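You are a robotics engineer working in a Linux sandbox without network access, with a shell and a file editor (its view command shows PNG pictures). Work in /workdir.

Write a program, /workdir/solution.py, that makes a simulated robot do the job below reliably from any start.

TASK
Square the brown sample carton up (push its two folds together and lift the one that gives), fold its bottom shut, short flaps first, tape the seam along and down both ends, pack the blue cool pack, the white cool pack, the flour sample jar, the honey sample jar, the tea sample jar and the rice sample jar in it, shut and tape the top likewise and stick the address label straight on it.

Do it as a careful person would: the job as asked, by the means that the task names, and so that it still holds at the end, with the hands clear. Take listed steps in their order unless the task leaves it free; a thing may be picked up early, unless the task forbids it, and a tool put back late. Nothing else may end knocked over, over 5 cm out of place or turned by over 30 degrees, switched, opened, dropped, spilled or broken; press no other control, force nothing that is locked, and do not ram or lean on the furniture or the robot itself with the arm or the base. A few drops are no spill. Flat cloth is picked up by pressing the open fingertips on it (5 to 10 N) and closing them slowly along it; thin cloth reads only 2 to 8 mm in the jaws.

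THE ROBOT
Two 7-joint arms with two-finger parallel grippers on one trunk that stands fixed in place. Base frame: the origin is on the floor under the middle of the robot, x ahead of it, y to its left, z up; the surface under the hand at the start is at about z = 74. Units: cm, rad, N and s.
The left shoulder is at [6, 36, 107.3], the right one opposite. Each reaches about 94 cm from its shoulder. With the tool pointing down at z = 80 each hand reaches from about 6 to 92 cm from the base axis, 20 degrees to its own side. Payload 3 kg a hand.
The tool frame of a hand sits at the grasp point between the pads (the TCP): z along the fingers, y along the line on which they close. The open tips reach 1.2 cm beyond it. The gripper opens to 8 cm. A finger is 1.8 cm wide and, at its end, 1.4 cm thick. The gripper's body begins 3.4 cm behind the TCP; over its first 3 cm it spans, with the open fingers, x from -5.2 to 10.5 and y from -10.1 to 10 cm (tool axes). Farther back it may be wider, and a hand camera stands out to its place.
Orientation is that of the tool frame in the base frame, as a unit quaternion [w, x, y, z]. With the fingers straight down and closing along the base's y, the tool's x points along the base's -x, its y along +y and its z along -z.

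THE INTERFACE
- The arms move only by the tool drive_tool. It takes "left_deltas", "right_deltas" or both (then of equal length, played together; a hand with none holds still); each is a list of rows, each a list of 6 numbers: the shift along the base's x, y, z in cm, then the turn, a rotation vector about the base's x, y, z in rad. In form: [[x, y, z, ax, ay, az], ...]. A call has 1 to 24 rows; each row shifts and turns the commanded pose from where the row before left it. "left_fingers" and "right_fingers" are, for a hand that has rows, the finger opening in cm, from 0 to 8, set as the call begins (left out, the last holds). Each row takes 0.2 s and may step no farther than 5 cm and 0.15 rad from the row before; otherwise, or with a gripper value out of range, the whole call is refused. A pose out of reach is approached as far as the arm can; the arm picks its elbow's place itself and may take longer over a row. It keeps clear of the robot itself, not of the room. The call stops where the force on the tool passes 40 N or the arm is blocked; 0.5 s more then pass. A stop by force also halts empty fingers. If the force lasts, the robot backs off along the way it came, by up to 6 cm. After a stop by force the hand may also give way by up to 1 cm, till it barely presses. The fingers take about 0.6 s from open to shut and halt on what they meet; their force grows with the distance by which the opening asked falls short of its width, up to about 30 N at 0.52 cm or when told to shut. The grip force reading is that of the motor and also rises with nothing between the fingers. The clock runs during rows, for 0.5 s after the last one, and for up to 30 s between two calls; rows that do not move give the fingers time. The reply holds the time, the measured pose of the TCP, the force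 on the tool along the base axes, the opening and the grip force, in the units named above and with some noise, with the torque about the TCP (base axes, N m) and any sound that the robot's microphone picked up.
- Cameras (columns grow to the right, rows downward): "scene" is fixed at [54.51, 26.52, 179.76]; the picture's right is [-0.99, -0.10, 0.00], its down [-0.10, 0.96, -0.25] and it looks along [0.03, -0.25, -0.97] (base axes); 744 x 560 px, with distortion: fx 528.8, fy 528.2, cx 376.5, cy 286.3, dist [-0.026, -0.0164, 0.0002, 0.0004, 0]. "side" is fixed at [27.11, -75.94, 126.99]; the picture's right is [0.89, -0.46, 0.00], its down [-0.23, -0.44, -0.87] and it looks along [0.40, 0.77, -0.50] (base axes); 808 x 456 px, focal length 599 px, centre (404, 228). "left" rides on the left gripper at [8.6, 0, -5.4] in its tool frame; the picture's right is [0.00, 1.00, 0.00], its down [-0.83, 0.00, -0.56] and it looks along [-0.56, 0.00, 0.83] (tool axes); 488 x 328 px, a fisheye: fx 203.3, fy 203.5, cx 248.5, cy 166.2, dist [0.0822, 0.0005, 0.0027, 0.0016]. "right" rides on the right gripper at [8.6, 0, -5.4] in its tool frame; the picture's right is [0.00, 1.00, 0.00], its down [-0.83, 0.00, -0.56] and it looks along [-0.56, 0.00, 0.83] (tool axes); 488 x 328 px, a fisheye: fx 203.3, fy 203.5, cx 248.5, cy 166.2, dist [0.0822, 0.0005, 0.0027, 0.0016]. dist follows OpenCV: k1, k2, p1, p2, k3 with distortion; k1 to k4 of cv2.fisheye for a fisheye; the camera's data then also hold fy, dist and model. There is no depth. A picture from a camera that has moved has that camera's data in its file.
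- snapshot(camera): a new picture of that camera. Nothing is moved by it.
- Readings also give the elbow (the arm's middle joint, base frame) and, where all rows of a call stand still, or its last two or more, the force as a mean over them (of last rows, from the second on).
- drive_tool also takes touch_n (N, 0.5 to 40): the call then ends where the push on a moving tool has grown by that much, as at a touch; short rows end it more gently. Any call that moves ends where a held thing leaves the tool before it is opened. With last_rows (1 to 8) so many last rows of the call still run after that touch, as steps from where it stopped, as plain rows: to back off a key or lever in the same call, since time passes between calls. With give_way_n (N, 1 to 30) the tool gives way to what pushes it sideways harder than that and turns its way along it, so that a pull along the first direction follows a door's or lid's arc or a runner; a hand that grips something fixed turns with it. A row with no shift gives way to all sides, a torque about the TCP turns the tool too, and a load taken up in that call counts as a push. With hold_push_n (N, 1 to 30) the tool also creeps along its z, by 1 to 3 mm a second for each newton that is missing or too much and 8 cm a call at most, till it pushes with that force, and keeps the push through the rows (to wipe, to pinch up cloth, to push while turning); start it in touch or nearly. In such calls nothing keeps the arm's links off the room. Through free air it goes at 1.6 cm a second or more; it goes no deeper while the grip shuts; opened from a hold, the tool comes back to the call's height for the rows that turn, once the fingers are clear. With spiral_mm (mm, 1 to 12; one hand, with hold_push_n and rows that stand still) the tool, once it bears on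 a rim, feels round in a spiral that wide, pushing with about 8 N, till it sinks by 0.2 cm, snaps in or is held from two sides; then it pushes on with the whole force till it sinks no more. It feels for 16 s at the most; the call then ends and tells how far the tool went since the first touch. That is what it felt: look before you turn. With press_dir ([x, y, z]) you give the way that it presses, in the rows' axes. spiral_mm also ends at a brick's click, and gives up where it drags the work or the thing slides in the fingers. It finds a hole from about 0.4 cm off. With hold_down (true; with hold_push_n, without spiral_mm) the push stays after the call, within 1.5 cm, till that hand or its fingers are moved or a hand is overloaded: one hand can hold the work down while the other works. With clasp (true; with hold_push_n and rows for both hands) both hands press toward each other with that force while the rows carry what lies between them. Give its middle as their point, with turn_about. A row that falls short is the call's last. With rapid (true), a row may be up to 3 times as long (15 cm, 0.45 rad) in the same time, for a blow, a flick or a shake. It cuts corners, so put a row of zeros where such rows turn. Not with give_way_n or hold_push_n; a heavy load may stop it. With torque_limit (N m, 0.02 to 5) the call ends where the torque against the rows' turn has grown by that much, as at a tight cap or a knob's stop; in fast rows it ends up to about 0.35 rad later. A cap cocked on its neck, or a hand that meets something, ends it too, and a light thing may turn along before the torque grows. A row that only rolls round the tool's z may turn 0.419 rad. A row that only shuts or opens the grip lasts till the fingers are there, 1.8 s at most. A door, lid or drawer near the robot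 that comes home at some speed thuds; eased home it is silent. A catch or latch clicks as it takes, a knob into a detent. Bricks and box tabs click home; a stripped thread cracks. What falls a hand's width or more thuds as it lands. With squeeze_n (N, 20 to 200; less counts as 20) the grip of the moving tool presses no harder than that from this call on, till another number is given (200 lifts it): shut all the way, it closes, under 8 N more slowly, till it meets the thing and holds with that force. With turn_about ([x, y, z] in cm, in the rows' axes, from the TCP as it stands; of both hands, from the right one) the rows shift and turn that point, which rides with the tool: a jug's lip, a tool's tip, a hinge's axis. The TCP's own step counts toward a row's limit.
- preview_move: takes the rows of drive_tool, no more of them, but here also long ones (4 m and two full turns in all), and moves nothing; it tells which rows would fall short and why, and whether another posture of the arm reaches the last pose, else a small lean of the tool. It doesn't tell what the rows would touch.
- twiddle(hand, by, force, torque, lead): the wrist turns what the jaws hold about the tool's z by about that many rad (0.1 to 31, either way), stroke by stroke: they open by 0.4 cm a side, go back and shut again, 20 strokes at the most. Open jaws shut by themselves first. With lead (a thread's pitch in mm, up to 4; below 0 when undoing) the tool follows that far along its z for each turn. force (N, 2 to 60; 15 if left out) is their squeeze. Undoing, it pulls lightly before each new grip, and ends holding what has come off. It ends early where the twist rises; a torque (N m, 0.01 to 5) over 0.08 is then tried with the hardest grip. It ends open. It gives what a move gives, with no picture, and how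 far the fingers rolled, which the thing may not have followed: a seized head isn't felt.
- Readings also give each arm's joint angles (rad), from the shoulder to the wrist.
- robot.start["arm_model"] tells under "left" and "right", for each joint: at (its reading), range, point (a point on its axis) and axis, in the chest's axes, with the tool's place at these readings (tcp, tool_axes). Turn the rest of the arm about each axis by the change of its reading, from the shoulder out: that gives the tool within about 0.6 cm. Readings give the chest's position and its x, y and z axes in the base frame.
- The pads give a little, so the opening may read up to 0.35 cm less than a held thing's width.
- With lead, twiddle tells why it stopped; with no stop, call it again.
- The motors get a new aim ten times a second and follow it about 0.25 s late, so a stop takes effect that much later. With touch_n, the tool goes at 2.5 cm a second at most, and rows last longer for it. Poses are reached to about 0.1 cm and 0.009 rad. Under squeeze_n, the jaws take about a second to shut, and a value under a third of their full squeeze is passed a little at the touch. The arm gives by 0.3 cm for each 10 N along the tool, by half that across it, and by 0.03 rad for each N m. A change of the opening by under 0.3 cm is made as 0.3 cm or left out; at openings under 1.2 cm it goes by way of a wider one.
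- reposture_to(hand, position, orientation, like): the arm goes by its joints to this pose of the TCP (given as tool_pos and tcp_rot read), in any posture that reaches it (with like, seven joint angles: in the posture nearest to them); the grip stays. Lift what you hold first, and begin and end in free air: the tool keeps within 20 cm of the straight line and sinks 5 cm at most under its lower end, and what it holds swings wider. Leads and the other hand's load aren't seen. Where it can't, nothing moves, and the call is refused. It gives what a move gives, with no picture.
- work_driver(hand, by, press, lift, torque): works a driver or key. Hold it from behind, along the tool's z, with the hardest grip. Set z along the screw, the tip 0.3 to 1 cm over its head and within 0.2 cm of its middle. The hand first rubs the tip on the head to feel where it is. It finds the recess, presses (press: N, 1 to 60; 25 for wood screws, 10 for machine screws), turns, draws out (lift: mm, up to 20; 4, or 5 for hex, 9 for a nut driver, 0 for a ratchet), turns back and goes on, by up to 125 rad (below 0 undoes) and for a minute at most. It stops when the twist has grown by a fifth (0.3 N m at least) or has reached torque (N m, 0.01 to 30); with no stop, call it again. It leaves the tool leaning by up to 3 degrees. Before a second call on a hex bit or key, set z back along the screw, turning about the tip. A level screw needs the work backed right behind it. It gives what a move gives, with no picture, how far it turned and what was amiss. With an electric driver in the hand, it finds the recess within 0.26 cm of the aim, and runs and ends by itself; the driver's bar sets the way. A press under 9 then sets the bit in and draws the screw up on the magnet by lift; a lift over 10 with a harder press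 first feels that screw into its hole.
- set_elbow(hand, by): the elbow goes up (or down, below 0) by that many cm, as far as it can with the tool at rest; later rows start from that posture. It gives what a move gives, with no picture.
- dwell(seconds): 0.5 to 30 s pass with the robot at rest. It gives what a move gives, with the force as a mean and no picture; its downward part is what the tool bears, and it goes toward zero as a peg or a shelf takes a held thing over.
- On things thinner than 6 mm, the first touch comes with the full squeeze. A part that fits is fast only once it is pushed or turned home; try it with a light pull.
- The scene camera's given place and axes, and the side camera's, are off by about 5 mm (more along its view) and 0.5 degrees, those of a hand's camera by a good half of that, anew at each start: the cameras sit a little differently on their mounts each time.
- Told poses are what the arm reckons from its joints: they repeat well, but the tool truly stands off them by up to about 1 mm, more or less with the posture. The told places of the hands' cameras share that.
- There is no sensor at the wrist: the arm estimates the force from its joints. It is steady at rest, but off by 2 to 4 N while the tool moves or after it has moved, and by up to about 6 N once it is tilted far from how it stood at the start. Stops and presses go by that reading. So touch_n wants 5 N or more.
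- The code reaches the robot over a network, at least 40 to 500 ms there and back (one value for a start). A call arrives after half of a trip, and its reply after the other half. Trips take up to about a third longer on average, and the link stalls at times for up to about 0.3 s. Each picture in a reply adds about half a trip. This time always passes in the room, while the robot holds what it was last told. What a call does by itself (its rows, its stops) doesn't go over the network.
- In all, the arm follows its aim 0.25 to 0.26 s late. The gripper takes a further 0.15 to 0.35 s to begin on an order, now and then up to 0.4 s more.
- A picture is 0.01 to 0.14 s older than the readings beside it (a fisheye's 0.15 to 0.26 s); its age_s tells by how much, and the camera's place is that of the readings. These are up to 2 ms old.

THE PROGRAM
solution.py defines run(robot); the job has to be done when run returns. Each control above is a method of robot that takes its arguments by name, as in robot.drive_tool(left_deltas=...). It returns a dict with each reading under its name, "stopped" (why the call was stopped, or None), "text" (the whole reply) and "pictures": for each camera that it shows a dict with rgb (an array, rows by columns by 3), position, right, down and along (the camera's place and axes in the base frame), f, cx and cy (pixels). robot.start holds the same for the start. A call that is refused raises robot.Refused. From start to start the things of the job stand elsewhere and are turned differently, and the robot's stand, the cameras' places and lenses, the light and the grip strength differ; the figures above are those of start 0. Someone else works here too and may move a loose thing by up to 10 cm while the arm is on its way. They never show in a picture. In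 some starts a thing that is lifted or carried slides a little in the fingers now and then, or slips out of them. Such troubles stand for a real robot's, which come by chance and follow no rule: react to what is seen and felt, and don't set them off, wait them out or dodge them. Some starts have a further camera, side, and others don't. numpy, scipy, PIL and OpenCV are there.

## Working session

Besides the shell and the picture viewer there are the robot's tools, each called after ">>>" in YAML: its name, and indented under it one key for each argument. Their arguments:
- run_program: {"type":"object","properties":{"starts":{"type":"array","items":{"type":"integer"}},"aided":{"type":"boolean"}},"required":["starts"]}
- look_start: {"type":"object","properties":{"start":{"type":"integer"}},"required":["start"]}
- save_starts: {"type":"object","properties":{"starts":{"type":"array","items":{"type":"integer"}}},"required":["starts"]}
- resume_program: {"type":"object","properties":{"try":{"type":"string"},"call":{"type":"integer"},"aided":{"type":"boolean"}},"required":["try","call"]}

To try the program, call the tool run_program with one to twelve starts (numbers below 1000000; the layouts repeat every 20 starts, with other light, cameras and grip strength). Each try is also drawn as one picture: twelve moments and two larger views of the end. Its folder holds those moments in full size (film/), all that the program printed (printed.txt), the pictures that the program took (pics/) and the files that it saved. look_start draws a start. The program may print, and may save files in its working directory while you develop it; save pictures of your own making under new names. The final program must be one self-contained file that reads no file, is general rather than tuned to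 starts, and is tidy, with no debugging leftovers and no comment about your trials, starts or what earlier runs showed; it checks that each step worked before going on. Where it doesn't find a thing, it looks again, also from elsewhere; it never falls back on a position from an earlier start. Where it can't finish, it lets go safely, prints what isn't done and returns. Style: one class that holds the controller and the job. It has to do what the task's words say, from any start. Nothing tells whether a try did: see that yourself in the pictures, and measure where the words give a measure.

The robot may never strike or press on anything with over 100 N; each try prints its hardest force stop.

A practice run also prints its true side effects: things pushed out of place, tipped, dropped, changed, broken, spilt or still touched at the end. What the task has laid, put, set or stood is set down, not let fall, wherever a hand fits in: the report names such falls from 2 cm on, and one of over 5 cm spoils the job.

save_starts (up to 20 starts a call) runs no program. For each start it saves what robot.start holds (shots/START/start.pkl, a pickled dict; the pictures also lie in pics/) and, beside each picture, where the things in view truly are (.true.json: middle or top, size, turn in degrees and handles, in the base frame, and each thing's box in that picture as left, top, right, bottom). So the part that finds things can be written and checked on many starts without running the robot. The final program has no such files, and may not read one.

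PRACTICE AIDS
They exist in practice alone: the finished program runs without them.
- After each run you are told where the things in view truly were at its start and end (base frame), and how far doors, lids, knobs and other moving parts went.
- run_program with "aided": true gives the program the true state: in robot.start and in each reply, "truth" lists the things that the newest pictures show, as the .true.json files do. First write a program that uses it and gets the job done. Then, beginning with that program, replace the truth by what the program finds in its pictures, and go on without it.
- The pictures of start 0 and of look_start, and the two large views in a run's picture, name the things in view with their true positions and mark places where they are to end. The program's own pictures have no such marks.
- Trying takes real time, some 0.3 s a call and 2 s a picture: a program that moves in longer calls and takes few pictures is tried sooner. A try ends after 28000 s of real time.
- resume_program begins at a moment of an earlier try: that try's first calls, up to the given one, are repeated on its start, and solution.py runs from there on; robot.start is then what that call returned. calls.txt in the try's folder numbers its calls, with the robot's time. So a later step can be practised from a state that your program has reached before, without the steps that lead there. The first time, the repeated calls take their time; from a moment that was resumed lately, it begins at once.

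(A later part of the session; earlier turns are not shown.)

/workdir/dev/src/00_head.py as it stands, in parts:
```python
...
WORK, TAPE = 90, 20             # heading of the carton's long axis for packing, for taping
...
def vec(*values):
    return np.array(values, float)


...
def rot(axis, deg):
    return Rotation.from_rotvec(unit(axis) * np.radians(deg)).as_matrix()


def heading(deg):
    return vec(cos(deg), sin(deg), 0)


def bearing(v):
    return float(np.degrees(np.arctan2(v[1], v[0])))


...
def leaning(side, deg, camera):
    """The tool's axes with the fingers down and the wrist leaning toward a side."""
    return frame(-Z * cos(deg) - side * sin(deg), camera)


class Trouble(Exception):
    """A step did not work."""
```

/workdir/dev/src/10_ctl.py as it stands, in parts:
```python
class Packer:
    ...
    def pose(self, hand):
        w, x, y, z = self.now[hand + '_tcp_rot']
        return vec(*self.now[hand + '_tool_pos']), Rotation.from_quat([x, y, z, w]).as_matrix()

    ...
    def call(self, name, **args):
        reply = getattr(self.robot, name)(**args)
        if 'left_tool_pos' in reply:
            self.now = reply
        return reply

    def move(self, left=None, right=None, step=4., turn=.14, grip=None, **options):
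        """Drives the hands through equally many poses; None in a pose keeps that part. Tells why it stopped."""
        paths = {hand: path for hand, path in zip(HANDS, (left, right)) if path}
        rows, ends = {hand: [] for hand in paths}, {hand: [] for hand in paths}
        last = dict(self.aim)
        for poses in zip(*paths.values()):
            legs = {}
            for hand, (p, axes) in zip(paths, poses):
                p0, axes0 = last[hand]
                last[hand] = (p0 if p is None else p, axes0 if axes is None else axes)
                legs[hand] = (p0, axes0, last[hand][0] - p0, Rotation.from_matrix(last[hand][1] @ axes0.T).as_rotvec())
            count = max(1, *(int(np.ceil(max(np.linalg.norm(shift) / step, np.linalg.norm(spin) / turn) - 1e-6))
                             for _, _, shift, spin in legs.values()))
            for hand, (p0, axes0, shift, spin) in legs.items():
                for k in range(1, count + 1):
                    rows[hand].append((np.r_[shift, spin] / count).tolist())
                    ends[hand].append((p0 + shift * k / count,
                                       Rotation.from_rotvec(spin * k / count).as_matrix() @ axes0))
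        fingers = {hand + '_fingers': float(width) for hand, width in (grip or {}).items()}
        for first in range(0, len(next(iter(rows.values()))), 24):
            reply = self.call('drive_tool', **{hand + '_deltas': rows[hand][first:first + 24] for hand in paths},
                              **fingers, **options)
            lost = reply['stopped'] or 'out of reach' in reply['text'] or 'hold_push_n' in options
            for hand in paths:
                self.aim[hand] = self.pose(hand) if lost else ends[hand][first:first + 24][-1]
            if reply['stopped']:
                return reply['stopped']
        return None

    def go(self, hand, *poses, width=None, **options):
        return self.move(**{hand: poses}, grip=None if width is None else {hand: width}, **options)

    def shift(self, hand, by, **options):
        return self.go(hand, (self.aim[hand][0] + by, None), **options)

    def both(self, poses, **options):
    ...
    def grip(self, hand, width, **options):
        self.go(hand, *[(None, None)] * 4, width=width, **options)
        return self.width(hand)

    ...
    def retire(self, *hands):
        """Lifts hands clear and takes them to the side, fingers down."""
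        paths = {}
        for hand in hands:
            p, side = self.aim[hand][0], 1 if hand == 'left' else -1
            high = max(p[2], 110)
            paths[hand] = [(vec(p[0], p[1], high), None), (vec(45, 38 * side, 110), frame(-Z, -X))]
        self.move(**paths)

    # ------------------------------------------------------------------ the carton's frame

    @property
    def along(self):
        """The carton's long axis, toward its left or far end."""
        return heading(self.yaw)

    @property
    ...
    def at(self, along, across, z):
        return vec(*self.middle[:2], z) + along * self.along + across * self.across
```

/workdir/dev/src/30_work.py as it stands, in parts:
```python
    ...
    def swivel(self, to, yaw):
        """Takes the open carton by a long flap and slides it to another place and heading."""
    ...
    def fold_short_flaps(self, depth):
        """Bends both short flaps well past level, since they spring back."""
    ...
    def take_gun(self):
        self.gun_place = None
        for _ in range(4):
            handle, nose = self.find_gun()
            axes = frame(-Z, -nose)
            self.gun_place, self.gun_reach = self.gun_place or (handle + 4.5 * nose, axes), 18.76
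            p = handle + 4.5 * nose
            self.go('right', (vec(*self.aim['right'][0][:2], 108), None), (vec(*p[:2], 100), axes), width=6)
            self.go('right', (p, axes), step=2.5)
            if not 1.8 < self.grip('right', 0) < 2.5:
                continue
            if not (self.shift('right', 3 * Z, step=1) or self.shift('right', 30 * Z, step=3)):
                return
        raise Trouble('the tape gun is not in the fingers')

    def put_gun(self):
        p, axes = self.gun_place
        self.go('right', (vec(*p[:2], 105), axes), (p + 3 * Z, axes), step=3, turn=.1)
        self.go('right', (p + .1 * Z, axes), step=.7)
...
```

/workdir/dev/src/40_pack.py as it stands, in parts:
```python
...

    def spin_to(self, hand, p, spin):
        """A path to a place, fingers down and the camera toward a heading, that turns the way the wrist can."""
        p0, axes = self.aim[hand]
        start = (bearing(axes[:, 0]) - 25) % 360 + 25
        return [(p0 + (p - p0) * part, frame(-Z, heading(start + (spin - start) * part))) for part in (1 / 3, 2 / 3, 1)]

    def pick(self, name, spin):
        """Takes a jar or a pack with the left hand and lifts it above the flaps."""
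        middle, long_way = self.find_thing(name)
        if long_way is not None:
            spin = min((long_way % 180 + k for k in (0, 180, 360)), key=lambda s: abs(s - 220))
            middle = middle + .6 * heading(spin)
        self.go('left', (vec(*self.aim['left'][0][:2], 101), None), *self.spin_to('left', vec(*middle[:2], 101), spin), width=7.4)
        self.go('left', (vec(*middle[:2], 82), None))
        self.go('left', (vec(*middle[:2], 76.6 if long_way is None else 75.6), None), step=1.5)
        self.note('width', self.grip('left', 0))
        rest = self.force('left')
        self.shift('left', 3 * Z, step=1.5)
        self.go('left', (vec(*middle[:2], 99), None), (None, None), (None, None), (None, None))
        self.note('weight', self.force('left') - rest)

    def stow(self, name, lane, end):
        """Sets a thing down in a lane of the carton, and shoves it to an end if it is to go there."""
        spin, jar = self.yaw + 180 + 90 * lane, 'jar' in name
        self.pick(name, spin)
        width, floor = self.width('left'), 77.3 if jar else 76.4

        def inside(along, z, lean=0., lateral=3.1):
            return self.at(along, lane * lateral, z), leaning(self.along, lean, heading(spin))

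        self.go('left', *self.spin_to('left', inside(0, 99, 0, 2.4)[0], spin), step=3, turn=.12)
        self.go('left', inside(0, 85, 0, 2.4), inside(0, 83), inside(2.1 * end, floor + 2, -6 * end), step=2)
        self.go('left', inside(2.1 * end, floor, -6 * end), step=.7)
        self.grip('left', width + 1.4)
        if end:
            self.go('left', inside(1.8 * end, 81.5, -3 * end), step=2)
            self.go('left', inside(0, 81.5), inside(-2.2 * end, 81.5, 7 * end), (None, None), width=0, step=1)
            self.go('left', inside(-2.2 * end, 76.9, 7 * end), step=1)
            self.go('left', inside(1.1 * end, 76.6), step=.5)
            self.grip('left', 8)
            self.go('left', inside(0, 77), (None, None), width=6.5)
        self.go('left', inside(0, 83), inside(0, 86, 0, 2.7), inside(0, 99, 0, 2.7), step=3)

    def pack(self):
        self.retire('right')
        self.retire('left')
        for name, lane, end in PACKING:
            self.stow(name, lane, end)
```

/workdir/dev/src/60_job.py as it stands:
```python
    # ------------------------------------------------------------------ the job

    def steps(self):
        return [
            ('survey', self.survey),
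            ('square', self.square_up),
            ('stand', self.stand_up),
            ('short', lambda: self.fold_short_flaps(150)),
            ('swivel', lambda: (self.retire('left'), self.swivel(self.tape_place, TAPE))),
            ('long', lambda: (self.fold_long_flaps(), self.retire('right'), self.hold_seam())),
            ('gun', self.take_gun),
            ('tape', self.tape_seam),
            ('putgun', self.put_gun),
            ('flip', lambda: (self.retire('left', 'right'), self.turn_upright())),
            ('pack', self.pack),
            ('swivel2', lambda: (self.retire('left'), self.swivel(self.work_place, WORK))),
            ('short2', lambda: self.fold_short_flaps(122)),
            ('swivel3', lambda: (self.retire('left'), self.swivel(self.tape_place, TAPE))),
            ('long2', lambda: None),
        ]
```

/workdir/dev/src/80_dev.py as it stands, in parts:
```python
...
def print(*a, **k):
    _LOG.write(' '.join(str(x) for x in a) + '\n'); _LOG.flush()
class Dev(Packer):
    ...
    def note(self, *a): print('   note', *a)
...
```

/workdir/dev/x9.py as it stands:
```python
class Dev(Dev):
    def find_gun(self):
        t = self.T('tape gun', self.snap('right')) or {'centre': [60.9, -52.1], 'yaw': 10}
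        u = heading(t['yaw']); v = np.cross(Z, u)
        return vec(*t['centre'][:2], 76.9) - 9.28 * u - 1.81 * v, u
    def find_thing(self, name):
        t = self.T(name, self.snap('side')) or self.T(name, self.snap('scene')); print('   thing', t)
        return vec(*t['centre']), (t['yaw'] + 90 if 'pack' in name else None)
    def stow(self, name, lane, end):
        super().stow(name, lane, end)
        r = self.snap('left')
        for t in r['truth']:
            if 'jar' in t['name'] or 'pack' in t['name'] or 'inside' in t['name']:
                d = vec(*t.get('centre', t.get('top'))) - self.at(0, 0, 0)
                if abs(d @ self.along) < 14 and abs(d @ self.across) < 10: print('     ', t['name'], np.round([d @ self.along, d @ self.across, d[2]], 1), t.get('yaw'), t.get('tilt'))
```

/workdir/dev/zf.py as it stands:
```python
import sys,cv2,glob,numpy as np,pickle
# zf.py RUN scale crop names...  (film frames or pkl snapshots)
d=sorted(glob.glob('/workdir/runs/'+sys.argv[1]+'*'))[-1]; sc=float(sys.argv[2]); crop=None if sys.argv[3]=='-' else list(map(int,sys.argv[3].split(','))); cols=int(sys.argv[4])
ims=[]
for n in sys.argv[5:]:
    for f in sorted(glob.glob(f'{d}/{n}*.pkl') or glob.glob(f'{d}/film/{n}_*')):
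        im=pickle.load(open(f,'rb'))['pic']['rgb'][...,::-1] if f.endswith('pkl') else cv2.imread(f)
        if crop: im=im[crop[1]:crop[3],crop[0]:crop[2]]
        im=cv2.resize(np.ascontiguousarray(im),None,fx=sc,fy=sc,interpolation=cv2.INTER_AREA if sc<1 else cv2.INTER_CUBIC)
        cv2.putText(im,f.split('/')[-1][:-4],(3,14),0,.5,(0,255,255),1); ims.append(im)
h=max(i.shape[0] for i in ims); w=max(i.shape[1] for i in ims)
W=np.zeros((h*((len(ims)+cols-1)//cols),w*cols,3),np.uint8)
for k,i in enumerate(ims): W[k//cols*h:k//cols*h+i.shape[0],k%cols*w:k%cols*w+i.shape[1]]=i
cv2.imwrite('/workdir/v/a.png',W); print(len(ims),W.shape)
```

```bash
cd /workdir/dev; ./lg 330 1 400 | sed 's/fb=90//; s/kb=90//; s/[lr]b=90//g; s/lw=88//' | awk '/== pack/{p=1} p||/stopped|TROUBLE/' | grep -v thing | cut -c1-260
```

```text
== pack at call 148 qL [-0.3  0.3  0.9  2.2  2.1  0.7  0.5] qR [-0.   0.7 -0.2  1.4  1.2  2.   0.8]
[149] 284s pack R[45.1,-37.9,110.0] F[0,-1,0] w3.0 C[54.0,-8.8,79.2]y19t90    
[150] 288s pack L[45.2,38.0,110.1] F[0,-1,2] w3.0 C[54.0,-8.8,79.2]y19t90    
[152] 290s pack L[45.6,36.0,101.1] F[0,-1,2] w7.4 C[54.0,-8.8,79.2]y19t90  
[153] 292s pack L[45.5,36.0,82.1] F[0,0,2] w7.4 C[54.0,-8.8,79.2]y19t90  
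[154] 294s pack L[45.5,36.0,75.7] F[0,-1,3] w7.4 C[54.0,-8.8,79.2]y19t90  
[155] 295s pack L[45.5,36.0,75.7] F[0,-1,3] w5.0 C[54.0,-8.8,79.2]y19t90  
   note width 4.98
[156] 296s pack L[45.5,36.0,78.6] F[-1,0,-1] w5.0 C[54.0,-8.8,79.2]y19t90  
[157] 299s pack L[45.5,36.0,99.1] F[0,0,1] w5.0 C[54.0,-8.8,79.2]y19t90  
   note weight [ 0.9  0.8 -2.2]
[158] 304s pack L[58.0,-19.2,99.0] F[-1,0,1] w5.0 C[54.0,-8.8,79.2]y19t90  
[159] 306s pack L[60.1,-19.2,78.5] F[-1,0,1] w5.0 C[54.0,-8.8,79.2]y19t90    
[160] 308s pack L[60.2,-19.1,76.5] F[-2,0,2] w5.0 C[54.0,-8.8,79.2]y19t90     
[162] 310s pack L[59.9,-19.2,81.6] F[-1,0,-1] w6.4 C[53.9,-8.8,79.2]y19t90    
[163] 312s pack L[56.1,-20.6,81.6] F[-1,-1,2] w0.0 C[53.9,-8.8,79.2]y19t90     
[164] 314s pack L[56.1,-20.6,77.0] F[0,0,2] w0.0 C[53.9,-8.8,79.2]y19t90     
[165] 316s pack L[59.2,-19.4,76.7] F[-1,0,2] w0.0 C[53.9,-8.8,79.2]y19t90     
[166] 318s pack L[59.2,-19.4,76.7] F[-1,0,2] w8.0 C[54.0,-8.8,79.2]y19t90     
[167] 319s pack L[58.2,-19.9,77.1] F[0,1,1] w6.5 C[54.0,-8.8,79.2]y19t90     
[168] 321s pack L[58.0,-19.4,99.1] F[-1,-1,2] w6.5 C[54.0,-8.8,79.2]y19t90  
      blue cool pack [ 9.2 -3.7 75.9] -160.0 0
      brown sample carton inside [-0.2  0.1 74.8] 19.0 None
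[171] 325s pack L[57.0,36.4,101.0] F[-1,-1,2] w7.4 C[54.0,-8.8,79.2]y19t90 
[172] 327s pack L[56.9,36.3,82.0] F[0,0,2] w7.4 C[54.0,-8.8,79.2]y19t90 
[173] 328s pack L[57.0,36.3,75.7] F[-1,-1,2] w7.4 C[54.0,-8.8,79.2]y19t90 
[174] 330s pack L[57.0,36.3,75.7] F[-1,-1,2] w5.0 C[54.0,-8.8,79.2]y19t90 
   note width 4.98
[175] 331s pack L[56.9,36.3,78.6] F[-1,0,0] w5.0 C[54.0,-8.8,79.2]y19t90 
[176] 333s pack L[56.9,36.3,99.0] F[-2,0,0] w5.0 C[54.0,-8.8,79.2]y19t90 
   note weight [-1.3  0.5 -1.5]
[177] 338s pack L[57.8,-19.1,99.1] F[-2,0,0] w5.0 C[54.0,-8.8,79.2]y19t90 
[178] 341s pack L[56.1,-20.5,78.4] F[-1,-1,2] w5.0 C[54.0,-8.8,79.2]y19t90     
[179] 342s pack L[56.1,-20.4,76.4] F[-1,0,2] w5.0 C[54.0,-8.8,79.2]y19t90     
[180] 344s pack L[56.0,-20.5,76.4] F[-1,0,3] w6.4 C[54.0,-8.8,79.2]y19t90     
[181] 345s pack L[56.4,-20.4,81.6] F[-1,0,2] w6.4 C[54.0,-8.8,79.2]y19t90     
[182] 347s pack L[60.1,-19.0,81.6] F[-2,-1,2] w0.0 C[54.0,-8.8,79.2]y19t90   
[183] 348s pack L[60.1,-19.0,76.9] F[-1,-1,2] w0.0 C[54.0,-8.8,79.2]y19t90    
[184] 350s pack L[57.0,-20.1,76.7] F[1,0,2] w0.0 C[54.0,-8.8,79.2]y19t90     
[185] 353s pack L[57.0,-20.1,76.7] F[1,0,2] w8.0 C[54.0,-8.8,79.2]y19t90     
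[186] 354s pack L[58.0,-19.8,77.1] F[-2,-1,1] w6.5 C[54.0,-8.8,79.2]y19t90     
[187] 356s pack L[58.0,-19.3,99.0] F[0,0,3] w6.5 C[54.0,-8.8,79.2]y19t90 
      blue cool pack [ 9.2 -3.7 75.9] -160.0 0
      brown sample carton inside [-0.2  0.1 74.8] 19.0 None
      white cool pack [-9.  -3.4 75.9] -159.0 0
[190] 364s pack L[48.9,8.9,100.9] F[-1,-1,2] w7.4 C[54.0,-8.8,79.2]y19t90  
[191] 365s pack L[48.5,10.1,101.0] F[0,0,3] w7.4 C[54.0,-8.8,79.2]y19t90  
[192] 366s pack L[48.5,10.2,82.0] F[-2,0,3] w7.4 C[54.0,-8.8,79.2]y19t90   
[193] 368s pack L[48.5,10.1,76.5] F[-1,0,2] w7.4 C[54.0,-8.8,79.2]y19t90   
[194] 370s pack L[48.5,10.1,76.5] F[-1,0,2] w4.3 C[54.0,-8.8,79.2]y19t90   
   note width 4.32
[195] 371s pack L[48.5,10.1,79.6] F[-2,-1,0] w4.3 C[54.0,-8.8,79.2]y19t90   
[196] 373s pack L[48.5,10.1,99.0] F[0,-1,0] w4.3 C[54.0,-8.8,79.2]y19t90  
   note weight [ 1.5 -0.7 -1.6]
[197] 375s pack L[55.2,-11.3,98.9] F[-1,0,4] w4.3 !q7:2.07 C[54.0,-8.8,79.2]y19t90  | left hand out of reach,approached as far as the arm can: row 8 (row 8: joint 7 at its end (1 is at the shoulder); short by 0.6 cm and 0.0 rad)
[198] 376s pack L[55.2,-11.5,98.2] F[-2,0,3] w4.3 !q7:2.07 C[54.0,-8.8,79.2]y19t90  | left hand out of reach,approached as far as the arm can: row 1 (row 1: joint 7 at its end (1 is at the shoulder); short by 1.0 cm and 0.0 rad)
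[199] 378s pack L[55.4,-11.9,94.8] F[-2,-1,2] w4.3 !q7:2.07 C[54.0,-8.8,79.2]y19t90   | left hand out of reach,approached as far as the arm can: row 6 (row 6: joint 7 at its end (1 is at the shoulder); short by 0.7 cm and 0.017 rad)
[200] 379s pack L[55.7,-12.0,92.4] F[-2,-1,2] w4.3 !q7:2.08 C[54.0,-8.8,79.2]y19t90   | left hand out of reach,approached as far as the arm can: row 4 (row 4: joint 7 at its end (1 is at the shoulder); short by 0.3 cm and 0.0 rad)
[201] 381s pack L[55.7,-12.1,92.4] F[-2,-1,2] w5.7 !q7:2.08 C[54.0,-8.8,79.2]y19t90   | ~thud
[202] 382s pack L[55.9,-12.2,91.4] F[-1,0,2] w5.7 !q7:2.07 C[54.0,-8.8,79.2]y19t90  | left hand out of reach,approached as far as the arm can: row 1 (row 1: joint 7 at its end (1 is at the shoulder); short by 0.8 cm and 0.0 rad)
[203] 383s pack L[55.8,-12.4,90.8] F[0,-1,2] w0.0 !q7:2.07 C[54.0,-8.8,79.2]y19t90  | left hand out of reach,approached as far as the arm can: row 1 (row 1: joint 7 at its end (1 is at the shoulder); short by 0.3 cm and 0.0 rad)
[204] 384s pack L[55.5,-12.6,89.8] F[-1,0,3] w0.0 !q7:2.08 C[54.0,-8.8,79.2]y19t90   | left hand out of reach,approached as far as the arm can: row 2 (row 2: joint 7 at its end (1 is at the shoulder); short by 0.9 cm and 0.017 rad)
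[205] 385s pack L[55.6,-12.8,88.8] F[-2,1,2] w0.0 !q7:2.07 C[54.0,-8.8,79.2]y19t90   | left hand out of reach,approached as far as the arm can: row 3 (row 3: joint 7 at its end (1 is at the shoulder); short by 0.4 cm and 0.0 rad)
[206] 386s pack L[55.7,-12.9,88.4] F[-2,0,12] w0.0 !q7:2.08 C[53.9,-8.8,79.2]y19t90  | left hand out of reach,approached as far as the arm can: row 3 (row 3: joint 7 at its end (1 is at the shoulder); short by 0.5 cm and 0.0 rad)
[207] 389s pack L[55.6,-12.9,88.5] F[-1,0,3] w8.0 !q7:2.08 C[54.0,-8.8,79.2]y19t90 
[208] 391s pack L[55.7,-13.1,88.3] F[0,0,21] w6.5 !q7:2.08 C[53.9,-8.8,79.2]y19t90  | left hand out of reach,approached as far as the arm can: row 1 (row 1: joint 7 at its end (1 is at the shoulder); short by 3.3 cm and 0.017 rad)
[209] 391s pack L[55.7,-13.1,88.3] F[1,1,26] w6.5 !q7:2.08 C[53.9,-8.8,79.2]y19t90  ft=2 | left hand out of reach,approached as far as the arm can: row 1 (row 1: joint 7 at its end (1 is at the shoulder); short by 2.4 cm and 0.017 rad)
      blue cool pack [ 9.2 -3.7 75.9] -160.0 0
      brown sample carton inside [-0.2  0.1 74.8] 19.0 None
      white cool pack [-9.  -3.4 75.9] -159.0 0
      flour sample jar [ 1.4  5.  76.4] -102.0 0
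[212] 393s pack L[55.4,-13.3,93.5] F[0,0,1] w7.4 !q7:2.08 C[53.9,-8.8,79.2]y19t90  | left hand out of reach,approached as far as the arm can: row 3 (row 3: joint 7 at its end (1 is at the shoulder); short by 3.0 cm and 0.0 rad)
[213] 395s pack L[45.0,18.1,82.7] F[2,-5,17] w7.4 C[45.5,18.2,78.6]y17t65  ft=17    
[215] 398s pack L[45.3,18.1,82.6] F[1,0,7] w0.0 C[45.2,19.4,79.2]y19t84  ft=-6    
   note width 0.0
[216] 399s pack L[45.3,18.0,85.3] F[-1,-1,-3] w0.0 C[45.0,20.0,81.8]y18t88  ft=-8    
[217] 401s pack L[44.8,18.1,98.6] F[-1,-2,-3] w0.0 C[44.5,20.1,95.0]y18t88  ft=-8    
   note weight [-1.9 -1.4 -9.5]
[218] 404s pack L[54.9,-11.8,98.5] F[-1,1,-2] w0.0 !q7:2.08 C[54.8,-9.8,95.0]y20t89  ft=-8     | left hand out of reach,approached as far as the arm can: row 11 (row 11: joint 7 at its end (1 is at the shoulder); short by 0.5 cm and 0.0 rad)
[219] 405s pack L[55.0,-12.0,97.5] F[0,1,0] w0.0 !q7:2.08 C[54.8,-9.9,93.9]y20t89  ft=-8     | left hand out of reach,approached as far as the arm can: row 1 (row 1: joint 7 at its end (1 is at the shoulder); short by 1.0 cm and 0.0 rad)
[220] 406s pack L[54.9,-12.2,95.5] F[-2,-1,-1] w0.0 !q7:2.07 C[54.7,-10.1,91.9]y19t89  ft=-8     | left hand out of reach,approached as far as the arm can: row 4 (row 4: joint 7 at its end (1 is at the shoulder); short by 0.7 cm and 0.0 rad)
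[221] 408s pack L[54.6,-12.7,93.4] F[-2,0,0] w0.0 !q7:2.08 C[54.3,-10.6,89.8]y19t89  ft=-8     | left hand out of reach,approached as far as the arm can: row 4 (row 4: joint 7 at its end (1 is at the shoulder); short by 0.6 cm and 0.0 rad)
[222] 410s pack L[54.6,-12.7,93.4] F[-1,0,-1] w1.4 !q7:2.08 C[54.4,-10.6,89.8]y19t89  ft=-8    
[223] 410s pack L[54.5,-12.9,92.6] F[-1,-1,-2] w1.4 !q7:2.07 C[54.3,-10.8,89.0]y19t89  ft=-8     | left hand out of reach,approached as far as the arm can: row 1 (row 1: joint 7 at its end (1 is at the shoulder); short by 0.8 cm and 0.0 rad)
[224] 412s pack L[54.5,-13.0,91.6] F[-1,0,-2] w0.0 !q7:2.07 C[54.3,-11.0,88.0]y19t89  ft=-8     | left hand out of reach,approached as far as the arm can: row 2 (row 2: joint 7 at its end (1 is at the shoulder); short by 0.9 cm and 0.0 rad)
[225] 413s pack L[55.1,-13.1,88.7] F[-1,-1,-1] w0.0 !q7:2.08 C[55.0,-11.0,85.1]y19t89  ft=-8     | left hand out of reach,approached as far as the arm can: row 4 (row 4: joint 7 at its end (1 is at the shoulder); short by 0.5 cm and 0.0 rad)
[226] 414s pack L[55.1,-13.2,87.6] F[-1,0,0] w0.0 !q7:2.08 C[55.0,-11.1,84.0]y19t89  ft=-8     | left hand out of reach,approached as far as the arm can: row 3 (row 3: joint 7 at its end (1 is at the shoulder); short by 0.5 cm and 0.0 rad)
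[227] 415s pack L[55.1,-13.2,87.2] F[0,0,-1] w0.0 !q7:2.08 C[55.0,-11.1,83.6]y19t89  ft=-8    
[228] 417s pack L[55.1,-13.1,87.2] F[0,0,-2] w8.0 !q7:2.08 C[55.0,-11.0,83.6]y19t89  ft=-8    
[229] 419s pack L[56.1,-12.8,87.6] F[-2,-1,-1] w6.5 !q7:2.07 C[56.0,-10.7,84.0]y19t89  ft=-8    
[230] 420s pack L[56.1,-12.8,94.1] F[0,0,-2] w6.5 !q7:2.08 C[56.1,-10.7,90.5]y19t89  ft=-8     | left hand out of reach,approached as far as the arm can: row 3 (row 3: joint 7 at its end (1 is at the shoulder); short by 1.0 cm and 0.0 rad)
      blue cool pack [ 9.8  1.5 87.2] -161.0 1
      brown sample carton inside [ 1.1 -2.5 86.2] 19.0 None
      white cool pack [-7.6  1.9 87.3] -162.0 1
      flour sample jar [ 2.4  3.6 87.7] -101.0 1
[233] 421s pack L[56.1,-12.9,96.4] F[-1,0,-2] w7.4 !q7:2.07 C[56.0,-10.8,92.8]y18t89  ft=-8     | left hand out of reach,approached as far as the arm can: row 1 (row 1: joint 7 at its end (1 is at the shoulder); short by 1.2 cm and 0.0 rad)
[234] 424s pack L[52.6,25.6,82.5] F[-4,-6,9] w7.4 C[52.3,26.3,79.1]y13t72  ft=8    
[236] 427s pack L[52.8,25.9,82.2] F[-3,-3,10] w0.0 C[52.3,26.8,79.0]y13t77  ft=2    
   note width 0.0
[237] 428s pack L[52.7,25.9,84.8] F[-2,-1,-3] w0.0 C[52.0,27.8,81.4]y14t89  ft=-8    
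[238] 430s pack L[52.6,25.5,98.5] F[0,0,-3] w0.0 C[52.0,27.4,95.1]y14t88  ft=-8    
   note weight [  2.5   2.5 -13.4]
[239] 433s pack L[55.8,-10.8,98.4] F[0,-1,-2] w0.0 !q7:2.08 C[55.3,-9.0,95.0]y20t89  ft=-8     | left hand out of reach,approached as far as the arm can: row 14 (row 14: joint 7 at its end (1 is at the shoulder); short by 1.3 cm and 0.0 rad)
[240] 434s pack L[55.8,-11.0,97.4] F[0,-1,0] w0.0 !q7:2.07 C[55.3,-9.1,94.0]y19t89  ft=-8     | left hand out of reach,approached as far as the arm can: row 1 (row 1: joint 7 at its end (1 is at the shoulder); short by 0.7 cm and 0.0 rad)
[241] 436s pack L[55.8,-11.4,94.6] F[-1,-1,-1] w0.0 !q7:2.08 C[55.3,-9.5,91.2]y19t89  ft=-8     | left hand out of reach,approached as far as the arm can: row 5 (row 5: joint 7 at its end (1 is at the shoulder); short by 0.7 cm and 0.0 rad)
[242] 437s pack L[55.8,-11.7,92.6] F[-2,0,-1] w0.0 !q7:2.07 C[55.3,-9.8,89.1]y19t89  ft=-8     | left hand out of reach,approached as far as the arm can: row 4 (row 4: joint 7 at its end (1 is at the shoulder); short by 0.7 cm and 0.0 rad)
[243] 439s pack L[55.8,-11.7,92.6] F[-2,0,-1] w1.4 !q7:2.07 C[55.3,-9.8,89.1]y19t89  ft=-8    
[244] 439s pack L[55.7,-12.0,92.0] F[-1,-1,-1] w1.4 !q7:2.08 C[55.2,-10.0,88.6]y19t89  ft=-8     | left hand out of reach,approached as far as the arm can: row 1 (row 1: joint 7 at its end (1 is at the shoulder); short by 1.8 cm and 0.0 rad)
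      blue cool pack [ 9.3  2.6 84.9] -161.0 3
      brown sample carton inside [ 0.4 -1.6 84.2] 19.0 None
      white cool pack [-7.9  2.9 85.7] -161.0 3
      flour sample jar [ 1.9  4.5 85.7] -99.0 3
[247] 441s pack L[55.6,-11.9,95.0] F[-2,0,0] w7.4 !q7:2.07 C[55.2,-10.0,91.6]y19t89  ft=-8     | left hand out of reach,approached as far as the arm can: row 2 (row 2: joint 7 at its end (1 is at the shoulder); short by 3.0 cm and 0.0 rad)
[248] 442s pack L[54.3,-6.7,96.1] F[1,-2,-4] w7.4 C[54.6,-4.6,92.7]y-4t89  ft=-8    
[249] 444s pack L[54.9,-6.5,82.4] F[-4,0,5] w7.4 C[55.5,-4.9,79.2]y-3t88  ft=-10     | stopped in row 5 (left hand): the force on the tool passed its limit at 50 N (the readings are from after the stop); the commanded pose is now the measured one
[251] 449s pack L[51.7,6.6,82.3] F[-1,-1,7] w0.0 C[52.3,7.6,79.1]y-2t80  ft=-3    
   note width 0.0
[252] 450s pack L[51.6,6.7,85.0] F[-1,-1,-3] w0.0 C[52.2,8.5,81.7]y-2t88  ft=-9    
[253] 453s pack L[45.3,30.3,98.8] F[-1,-1,-2] w0.0 C[46.0,32.1,95.5]y-2t88  ft=-9    
   note weight [-0.2 -0.1 -9.3]
[254] 459s pack L[57.9,-19.2,98.8] F[0,0,-2] w0.0 C[58.4,-21.0,95.3]y-160t90  ft=-9    
[255] 462s pack L[58.6,-20.8,82.4] F[0,-1,6] w0.0 C[58.5,-21.9,79.2]y-161t87  ft=-8     | stopped in row 11 (left hand): the force on the tool passed its limit at 45 N (the readings are from after the stop); the commanded pose is now the measured one
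[256] 464s pack L[58.8,-21.1,82.3] F[-1,-1,6] w0.0 C[58.7,-22.1,79.2]y-161t86  ft=-6     | stopped in row 6 (left hand): the force on the tool passed its limit at 44 N (the readings are from after the stop); the commanded pose is now the measured one
budget
```

```bash
cd /workdir/dev
python3 - <<'EOF'
s=open('src/10_ctl.py').read()
s=s.replace("""            lost = reply['stopped'] or 'out of reach' in reply['text'] or 'hold_push_n' in options
            for hand in paths:
                self.aim[hand] = self.pose(hand) if lost else ends[hand][first:first + 24][-1]
            if reply['stopped']:
                return reply['stopped']
        return None
""","""            for hand in paths:
                self.aim[hand] = ends[hand][first:first + 24][-1]
            short = 'out of reach' in reply['text'] and any(
                np.linalg.norm(self.aim[hand][0] - self.pose(hand)[0]) > .6 for hand in paths)
            if reply['stopped'] or 'out of reach' in reply['text']:
                self.aim.update({hand: self.pose(hand) for hand in paths})
            if reply['stopped'] and 'touch_n' in options and 'limit' not in reply['stopped']:
                return True
            if reply['stopped'] or short:
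                raise Trouble(reply['stopped'] or 'a pose is out of reach')
        return False
""").replace("Tells why it stopped.","Tells whether a touch ended it.")
open('src/10_ctl.py','w').write(s)
s=open('src/30_work.py').read()
s=s.replace("""            if not (self.shift('right', 3 * Z, step=1) or self.shift('right', 30 * Z, step=3)):
                return
""","""            try:
                self.shift('right', 3 * Z, step=1)
                self.shift('right', 30 * Z, step=3)
                return
            except Trouble:
                pass
""")
open('src/30_work.py','w').write(s)
s=open('src/40_pack.py').read()
s=s.replace("start = (bearing(axes[:, 0]) - 25) % 360 + 25","least = -60 if hand == 'left' else 60\n        start = (bearing(axes[:, 0]) - least) % 360 + least")
s=s.replace("spin = min((long_way % 180 + k for k in (0, 180, 360)), key=lambda s: abs(s - 220))","spin = (long_way - 50) % 180 + 50")
s=s.replace("self.yaw + 180 + 90 * lane","self.yaw - 90 * lane")
s=s.replace("        self.retire('right')\n        self.retire('left')\n","        self.retire('left')\n        self.swivel(self.work_place, WORK)\n        self.retire('right')\n")
s=s.replace("        if long_way is not None:","        spin = max(spin, 20)\n        if long_way is not None:")
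open('src/40_pack.py','w').write(s)
s=open('src/60_job.py').read()
s=s.replace("            ('swivel2', lambda: (self.retire('left'), self.swivel(self.work_place, WORK))),\n","")
s=s.replace("lambda: self.fold_short_flaps(122)","lambda: (self.retire('left'), self.fold_short_flaps(122))")
open('src/60_job.py','w').write(s)
EOF
./b from=035:pack x=x9.py check=pack,short2,swivel3
```

```text
resume 035_start9 call 148
```

>>> resume_program:
  try: "035_start9"
  call: 148
  aided: true

```text
start 9: the program ran to its end; ended at 330 s after 23 calls; force stops 0; side effects: out carton back is still touched; out carton front top is still touched; picture: runs/036_start9/film.png
truly, at the start (base frame, cm): brown sample carton middle [59.0, -8.5, 74.2], turned -90.0 degrees; blue cool pack middle [45.9, 35.7, 75.2], turned -120.0 degrees; brown sample carton inside top [54.5, -8.5, 82.8], turned -90.0 degrees; white cool pack middle [57.3, 36.7, 75.2], turned -44.0 degrees; flour sample jar middle [48.5, 10.0, 76.0], turned -102.0 degrees; honey sample jar middle [44.9, 18.2, 76.0], turned 13.0 degrees; tea sample jar middle [57.0, 10.0, 76.0], turned -75.0 degrees; rice sample jar middle [44.9, 26.5, 76.0], turned 106.0 degrees; address label middle [72.0, 16.5, 81.5], turned -90.0 degrees; brown sample carton left bottom flap middle [50.0, -5.0, 74.9], turned to 0.0 degrees (shut 90.0, open 0.0); brown sample carton front bottom flap middle [49.6, -8.5, 74.2], turned to 0.0 degrees (shut 90.0, open 0.0); brown sample carton left wall middle [59.0, -5.0, 74.9], turned to 2.0 degrees (shut 90.0, open 0.0); brown sample carton back bottom flap middle [49.6, -25.5, 75.2], turned to 0.0 degrees (shut 90.0, open 0.0); brown sample carton left top flap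 middle [68.0, -5.0, 74.9], turned to 0.0 degrees (shut 90.0, open 0.0); brown sample carton back wall middle [59.0, -25.5, 75.2], turned to 178.0 degrees (shut 90.0, open 0.0); brown sample carton front top flap middle [68.4, -8.5, 74.2], turned to 0.0 degrees (shut 90.0, open 0.0)
truly, at the end (base frame, cm): brown sample carton middle [45.4, -17.3, 79.2], turned 90.0 degrees; blue cool pack middle [58.0, -14.9, 75.8], turned -90.0 degrees; brown sample carton inside top [54.1, -17.3, 74.8], turned 90.0 degrees; white cool pack middle [57.3, 36.7, 75.2], turned -44.0 degrees; flour sample jar middle [48.5, 10.0, 76.0], turned -102.0 degrees; honey sample jar middle [44.9, 18.2, 76.0], turned 13.0 degrees; tea sample jar middle [56.9, 11.1, 76.0], turned -67.0 degrees; rice sample jar middle [44.9, 26.5, 76.0], turned 106.0 degrees; address label middle [72.0, 16.5, 81.5], turned -90.0 degrees; brown sample carton back bottom flap middle [58.5, -16.9, 74.2], turned to 90.0 degrees (shut 90.0, open 0.0); brown sample carton back wall middle [62.8, -16.9, 79.2], turned to 91.5 degrees (shut 90.0, open 0.0); brown sample carton left bottom flap middle [54.0, -25.0, 74.6], turned to 89.9 degrees (shut 90.0, open 0.0); brown sample carton front bottom flap middle [49.8, -17.3, 74.2], turned to 90.2 degrees (shut 90.0, open 0.0); brown sample carton left wall middle [54.1, -29.3, 79.2], turned to 88.5 degrees (shut 90.0, open 0.0); brown sample carton right bottom flap middle [54.2, -9.3, 74.6], turned to 89.9 degrees (shut 90.0, open 0.0); brown sample carton back top flap middle [62.8, -16.9, 88.6], turned to -0.2 degrees (shut 90.0, open 0.0)
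truly, parts that move: brown sample carton left bottom flap turns from 90 (shut) to 0 (open) degrees: 0 at the start, 0 to 90 on the way, 89.9 at the end; brown sample carton front bottom flap turns from 90 (shut) to 0 (open) degrees: 0 at the start, 0 to 90.3 on the way, 90.2 at the end; brown sample carton left wall turns from 90 (shut) to 0 (open) degrees: 2 at the start, 2 to 88.5 on the way, 88.5 at the end; brown sample carton back bottom flap turns from 90 (shut) to 0 (open) degrees: 0 at the start, 0 to 90.3 on the way, 90 at the end; brown sample carton left top flap turns from 90 (shut) to 0 (open) degrees: 0 at the start, 0 to 0 on the way, 0 at the end; brown sample carton back wall turns from 90 (shut) to 0 (open) degrees: 178 at the start, 91.5 to 178 on the way, 91.5 at the end; brown sample carton front top flap turns from 90 (shut) to 0 (open) degrees: 0 at the start, 0 to 0.1 on the way, 0.1 at the end; brown sample carton right bottom flap turns from 90 (shut) to 0 (open) degrees: 90 at the start, 89.9 to 90 on the way, 89.9 at the end
```

```bash
cd /workdir/dev; cat > lgs <<'EOF'
#!/bin/bash
# short log: only notes, stops, big forces, joint limits, last lines
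d=$(ls -d /workdir/runs/*/ | tail -${1:-1} | head -1); echo $d
python3 - $d <<'PY'
import sys,re
L=open(sys.argv[1]+'log.txt').read().split('\n')
for i,l in enumerate(L):
    f=[int(x) for m in re.findall(r' F\[([-\d,]+)\]',l) for x in m.split(',')]
    if not l.startswith('[') or re.search('stopped|reach|!q|thud|crack',l) or (f and max(map(abs,f))>24) or i>len(L)-8:
        print(re.sub(r' (fb|kb|lb|rb)=90| lw=88','',l)[:230])
PY
tail -5 $d/printed.txt
EOF
chmod +x lgs; ./lgs | grep -v thing
```

```text
/workdir/runs/036_start9/
== pack at call 148 qL [-0.3  0.3  0.9  2.2  2.1  0.7  0.5] qR [-0.   0.7 -0.2  1.4  1.2  2.   0.8]
   note width 4.98
   note weight [ 0.1  0.9 -2.4]
[169] 328s pack L[57.1,-19.1,81.5] F[-1,1,2] w0.0 C[45.4,-17.3,79.2]y90t90
```

```bash
cd /workdir/dev; ./lg 400 1 12
```

```text
/workdir/runs/036_start9/
   note width 4.98
[162] 312s pack L[45.5,36.1,78.6] F[-1,0,0] w5.0 C[45.4,-17.3,79.2]y90t90 lb=90 lw=88
[163] 314s pack L[45.5,36.0,99.1] F[0,0,0] w5.0 C[45.4,-17.3,79.2]y90t90 lb=90 lw=88
   note weight [ 0.1  0.9 -2.4]
[164] 319s pack L[56.4,-16.8,99.1] F[-2,0,1] w5.0 C[45.4,-17.3,79.2]y90t90 lw=88
[165] 322s pack L[57.1,-14.8,78.5] F[0,0,1] w5.0 C[45.4,-17.3,79.2]y90t90 fb=90 kb=90 lb=90 rb=90
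[166] 323s pack L[57.4,-14.9,77.1] F[-2,0,1] w5.0 C[45.4,-17.3,79.2]y90t90 fb=90 kb=90 lb=90 rb=90 | the left forearm leant on something,up to 24 N
[167] 325s pack L[57.4,-14.9,77.1] F[-1,0,2] w6.4 C[45.4,-17.3,79.2]y90t90 fb=90 kb=90 lb=90 rb=90 | the left forearm leant on something,up to 28 N
[168] 326s pack L[57.1,-15.1,81.5] F[-1,0,1] w6.4 C[45.4,-17.3,79.2]y90t90 fb=90 kb=90 lb=90 rb=90 | the left forearm leant on something,up to 26 N
[169] 328s pack L[57.1,-19.1,81.5] F[-1,1,2] w0.0 C[45.4,-17.3,79.2]y90t90 fb=90 kb=90 lb=90 lw=88 rb=90
[170] 330s pack L[57.5,-19.5,78.2] F[-3,0,1] w0.0 C[45.4,-17.3,79.2]y90t90 fb=90 kb=90 lb=90 lw=88 rb=90 | the left forearm leant on something,up to 44 N | hardest press of base,trunk or arm so far: 44 N | stopped in row 5 (left hand): the arm was blocked (forearm on something outside); the commanded pose is now the measured one
TROUBLE stopped in row 5 (left hand): the arm was blocked (forearm on something outside); the commanded pose is now the measured one
```

```bash
cd /workdir/dev; python3 -c "
import pickle
d=pickle.load(open('../runs/036_start9/171_end_side.pkl','rb'))['read']
print({k:v for k,v in d.items() if k.startswith('left')})"; python3 zf.py 036 1 - 2 171 11; cat kin.py | head -60
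```

```text
{'left_tool_pos': [57.46, -19.5, 78.18], 'left_tcp_rot': [0.005, -0.002, 0.997, -0.071], 'left_force': [-3.4, -0.5, 1.3], 'left_wrist_torque': [0.11, -0.39, 0.0], 'left_gripper_width': 0.0, 'left_gripper_force': 25.8, 'left_joint angles': [0.332, 1.145, 0.677, 1.295, -0.703, 0.829, 1.119], 'left_elbow': [34.0, 20.91, 114.48], "left joints allow a turn about the tool's z of": [4.887, -1.571]}
2 (456, 1616, 3)
import numpy as np
from scipy.spatial.transform import Rotation as Rot
class Arm:
    def __init__(s, m, chest=(0, 0, 107.3)):
        s.at = np.array(m['at']); s.lo, s.hi = np.array(m['range']).T
        s.pt = np.array(m['point']) + chest; s.ax = np.array(m['axis']); s.ax /= np.linalg.norm(s.ax, axis=1)[:, None]
        s.tcp = np.array(m['tcp']) + chest; s.R = np.array(m['tool_axes']).T
    def fk(s, q):
        R = np.eye(3); t = np.zeros(3); P = []; A = []
        for i in range(7):
            P.append(R @ s.pt[i] + t); A.append(R @ s.ax[i])
            a = s.ax[i]; K = np.array([[0, -a[2], a[1]], [a[2], 0, -a[0]], [-a[1], a[0], 0]]); d = q[i] - s.at[i]
            Ri = np.eye(3) + np.sin(d) * K + (1 - np.cos(d)) * K @ K
            t = t + R @ (s.pt[i] - Ri @ s.pt[i]); R = R @ Ri
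        return R @ s.tcp + t, R @ s.R, np.array(P), np.array(A)
    def ik(s, p, R, q, n=60, center=0.0):
        q = np.array(q, float)
        for it in range(n):
            p0, R0, P, A = s.fk(q)
            e = np.r_[(p - p0) / 30, Rot.from_matrix(R @ R0.T).as_rotvec()]
            if np.linalg.norm(e) < 2e-4 and (not center or it > 15): break
            J = np.vstack([np.cross(A, p0 - P).T / 30, A.T])
            m = (2 * q - s.lo - s.hi) / (s.hi - s.lo); w = 1 / (1 + 20 * m ** 8)
            Jw = J * w; Ji = Jw.T @ np.linalg.inv(Jw @ J.T + 1e-4 * np.eye(6))
            dq = Ji @ e
            if center: dq += (np.eye(7) - Ji @ J) @ (-center * m ** 5)
            dq *= min(1, .3 / np.abs(dq).max()); q = np.clip(q + dq, s.lo + .01, s.hi - .01)
        return q, np.linalg.norm(e)
    def margin(s, q): return np.minimum(q - s.lo, s.hi - q)
    def follow(s, poses, q, center=0.2):
        p0, R0 = s.fk(q)[:2]; out = []
        for p, R in poses:
            rv = Rot.from_matrix(R @ R0.T).as_rotvec(); n = int(max(np.linalg.norm(p - p0) / 6, np.linalg.norm(rv) / .25)) + 1
            for k in range(1, n + 1): q, e = s.ik(p0 + (p - p0) * k / n, Rot.from_rotvec(rv * k / n).as_matrix() @ R0, q, center=center)
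            out.append((q, e)); p0, R0 = p, R
        return out
```

View /workdir/v/a.png

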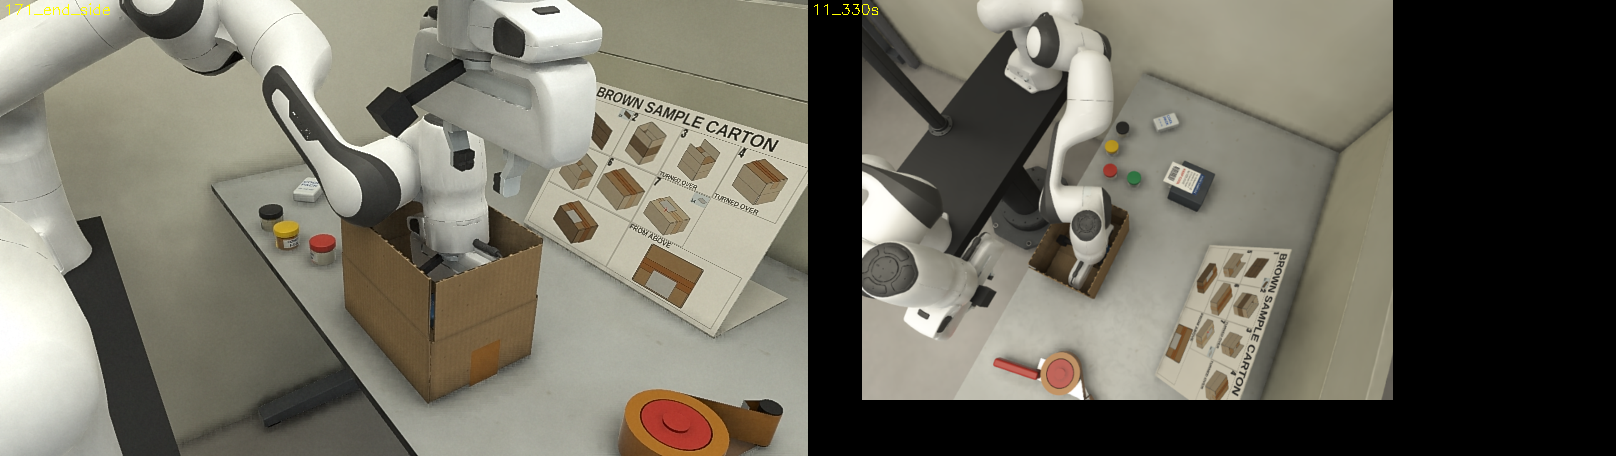

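```bash
cd /workdir/dev
python3 - <<'EOF'
s=open('src/10_ctl.py').read()
s=s.replace("""        self.move(**paths)
""","""        self.move(**paths)
        for hand in hands:
            joints = self.now[hand + '_joint angles']
            if max(abs(joints[2]), abs(joints[4])) > .4:
                p, axes = self.aim[hand]
                self.call('reposture_to', hand=hand, position=p.tolist(), like=[0, -.4, 0, 2.4, 0, 1.1, 0],
                          orientation=np.roll(Rotation.from_matrix(axes).as_quat(), 1).tolist())
                self.aim[hand] = self.pose(hand)
""")
open('src/10_ctl.py','w').write(s)
s=open('src/40_pack.py').read()
a=s.index('    def spin_to('); b=s.index('    def pack(self)')
s=s[:a]+'''    def spin_to(self, hand, p, spin, pitch=0.):
        """A path to a place, fingers down and the camera toward a heading, that turns the way the wrist can."""
        p0, axes = self.aim[hand]
        least = -60 if hand == 'left' else 60
        start = (bearing(axes[:, 0]) - least) % 360 + least
        ways = [(part, heading(start + (spin - start) * part)) for part in (1 / 3, 2 / 3, 1)]
        return [(p0 + (p - p0) * part, leaning(way, pitch, way)) for part, way in ways]

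    def pick(self, name, spin, pitch):
        """Takes a jar or a pack with the left hand and lifts it above the flaps."""
        middle, long_way = self.find_thing(name)
        spin = max(spin, 20)
        if long_way is not None:
            spin = (long_way - 50) % 180 + 50
            middle = middle + 1.3 * heading(spin)
        self.go('left', (vec(*self.aim['left'][0][:2], 101), None),
                *self.spin_to('left', vec(*middle[:2], 101), spin, pitch), width=7.4)
        self.go('left', (vec(*middle[:2], 82), None))
        self.go('left', (vec(*middle[:2], 77.2 if long_way is None else 76.1), None), step=1.5)
        self.note('width', self.grip('left', 0))
        self.shift('left', 3 * Z, step=1.5)
        self.go('left', (vec(*middle[:2], 100), None))

    def stow(self, name, lane, end):
        """Sets a thing down in a lane of the carton, and shoves it to an end if it is to go there.

        The hand only just fits in. It leans away from the robot, which keeps the wrist off the flaps.
        """
        spin, pitch = self.yaw - 90 * lane, 6 * lane
        self.pick(name, spin, pitch)
        width, low = self.width('left'), 78.1 if 'jar' in name else 77.3

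        def inside(side, z, entering=False):
            lateral = 2.9 * lane + .55 - .7 * lane * entering
            return (self.at(2.5 * side if side > 0 else 1.75 * side, lateral, z),
                    rot(self.across, -10 * max(side, 0)) @ leaning(heading(spin), pitch, heading(spin)))

        self.go('left', *self.spin_to('left', inside(0, 100, True)[0], spin, pitch), step=3, turn=.12)
        self.go('left', inside(0, 85, True), inside(0, 83), inside(end, low + 2), step=2)
        self.go('left', inside(end, low), step=.7)
        self.grip('left', width + 1.4)
        if end:
            self.go('left', inside(end, 81.5), step=2)
            self.go('left', inside(0, 81.5), inside(-end, 81.5), (None, None), width=0, step=1)
            self.go('left', inside(-end, low), step=1)
            pushed = (inside(0, low)[0] + 1.2 * end * self.along, inside(0, low)[1])
            self.go('left', pushed, step=.5)
            self.grip('left', 8)
            self.go('left', inside(0, low), (None, None), width=6.5)
        self.go('left', inside(0, 83), inside(0, 86, True), inside(0, 100, True), step=3)

'''+s[b:]
open('src/40_pack.py','w').write(s)
EOF
./b from=035:pack x=x9.py check=pack,short2,swivel3
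```

```text
resume 035_start9 call 148
```

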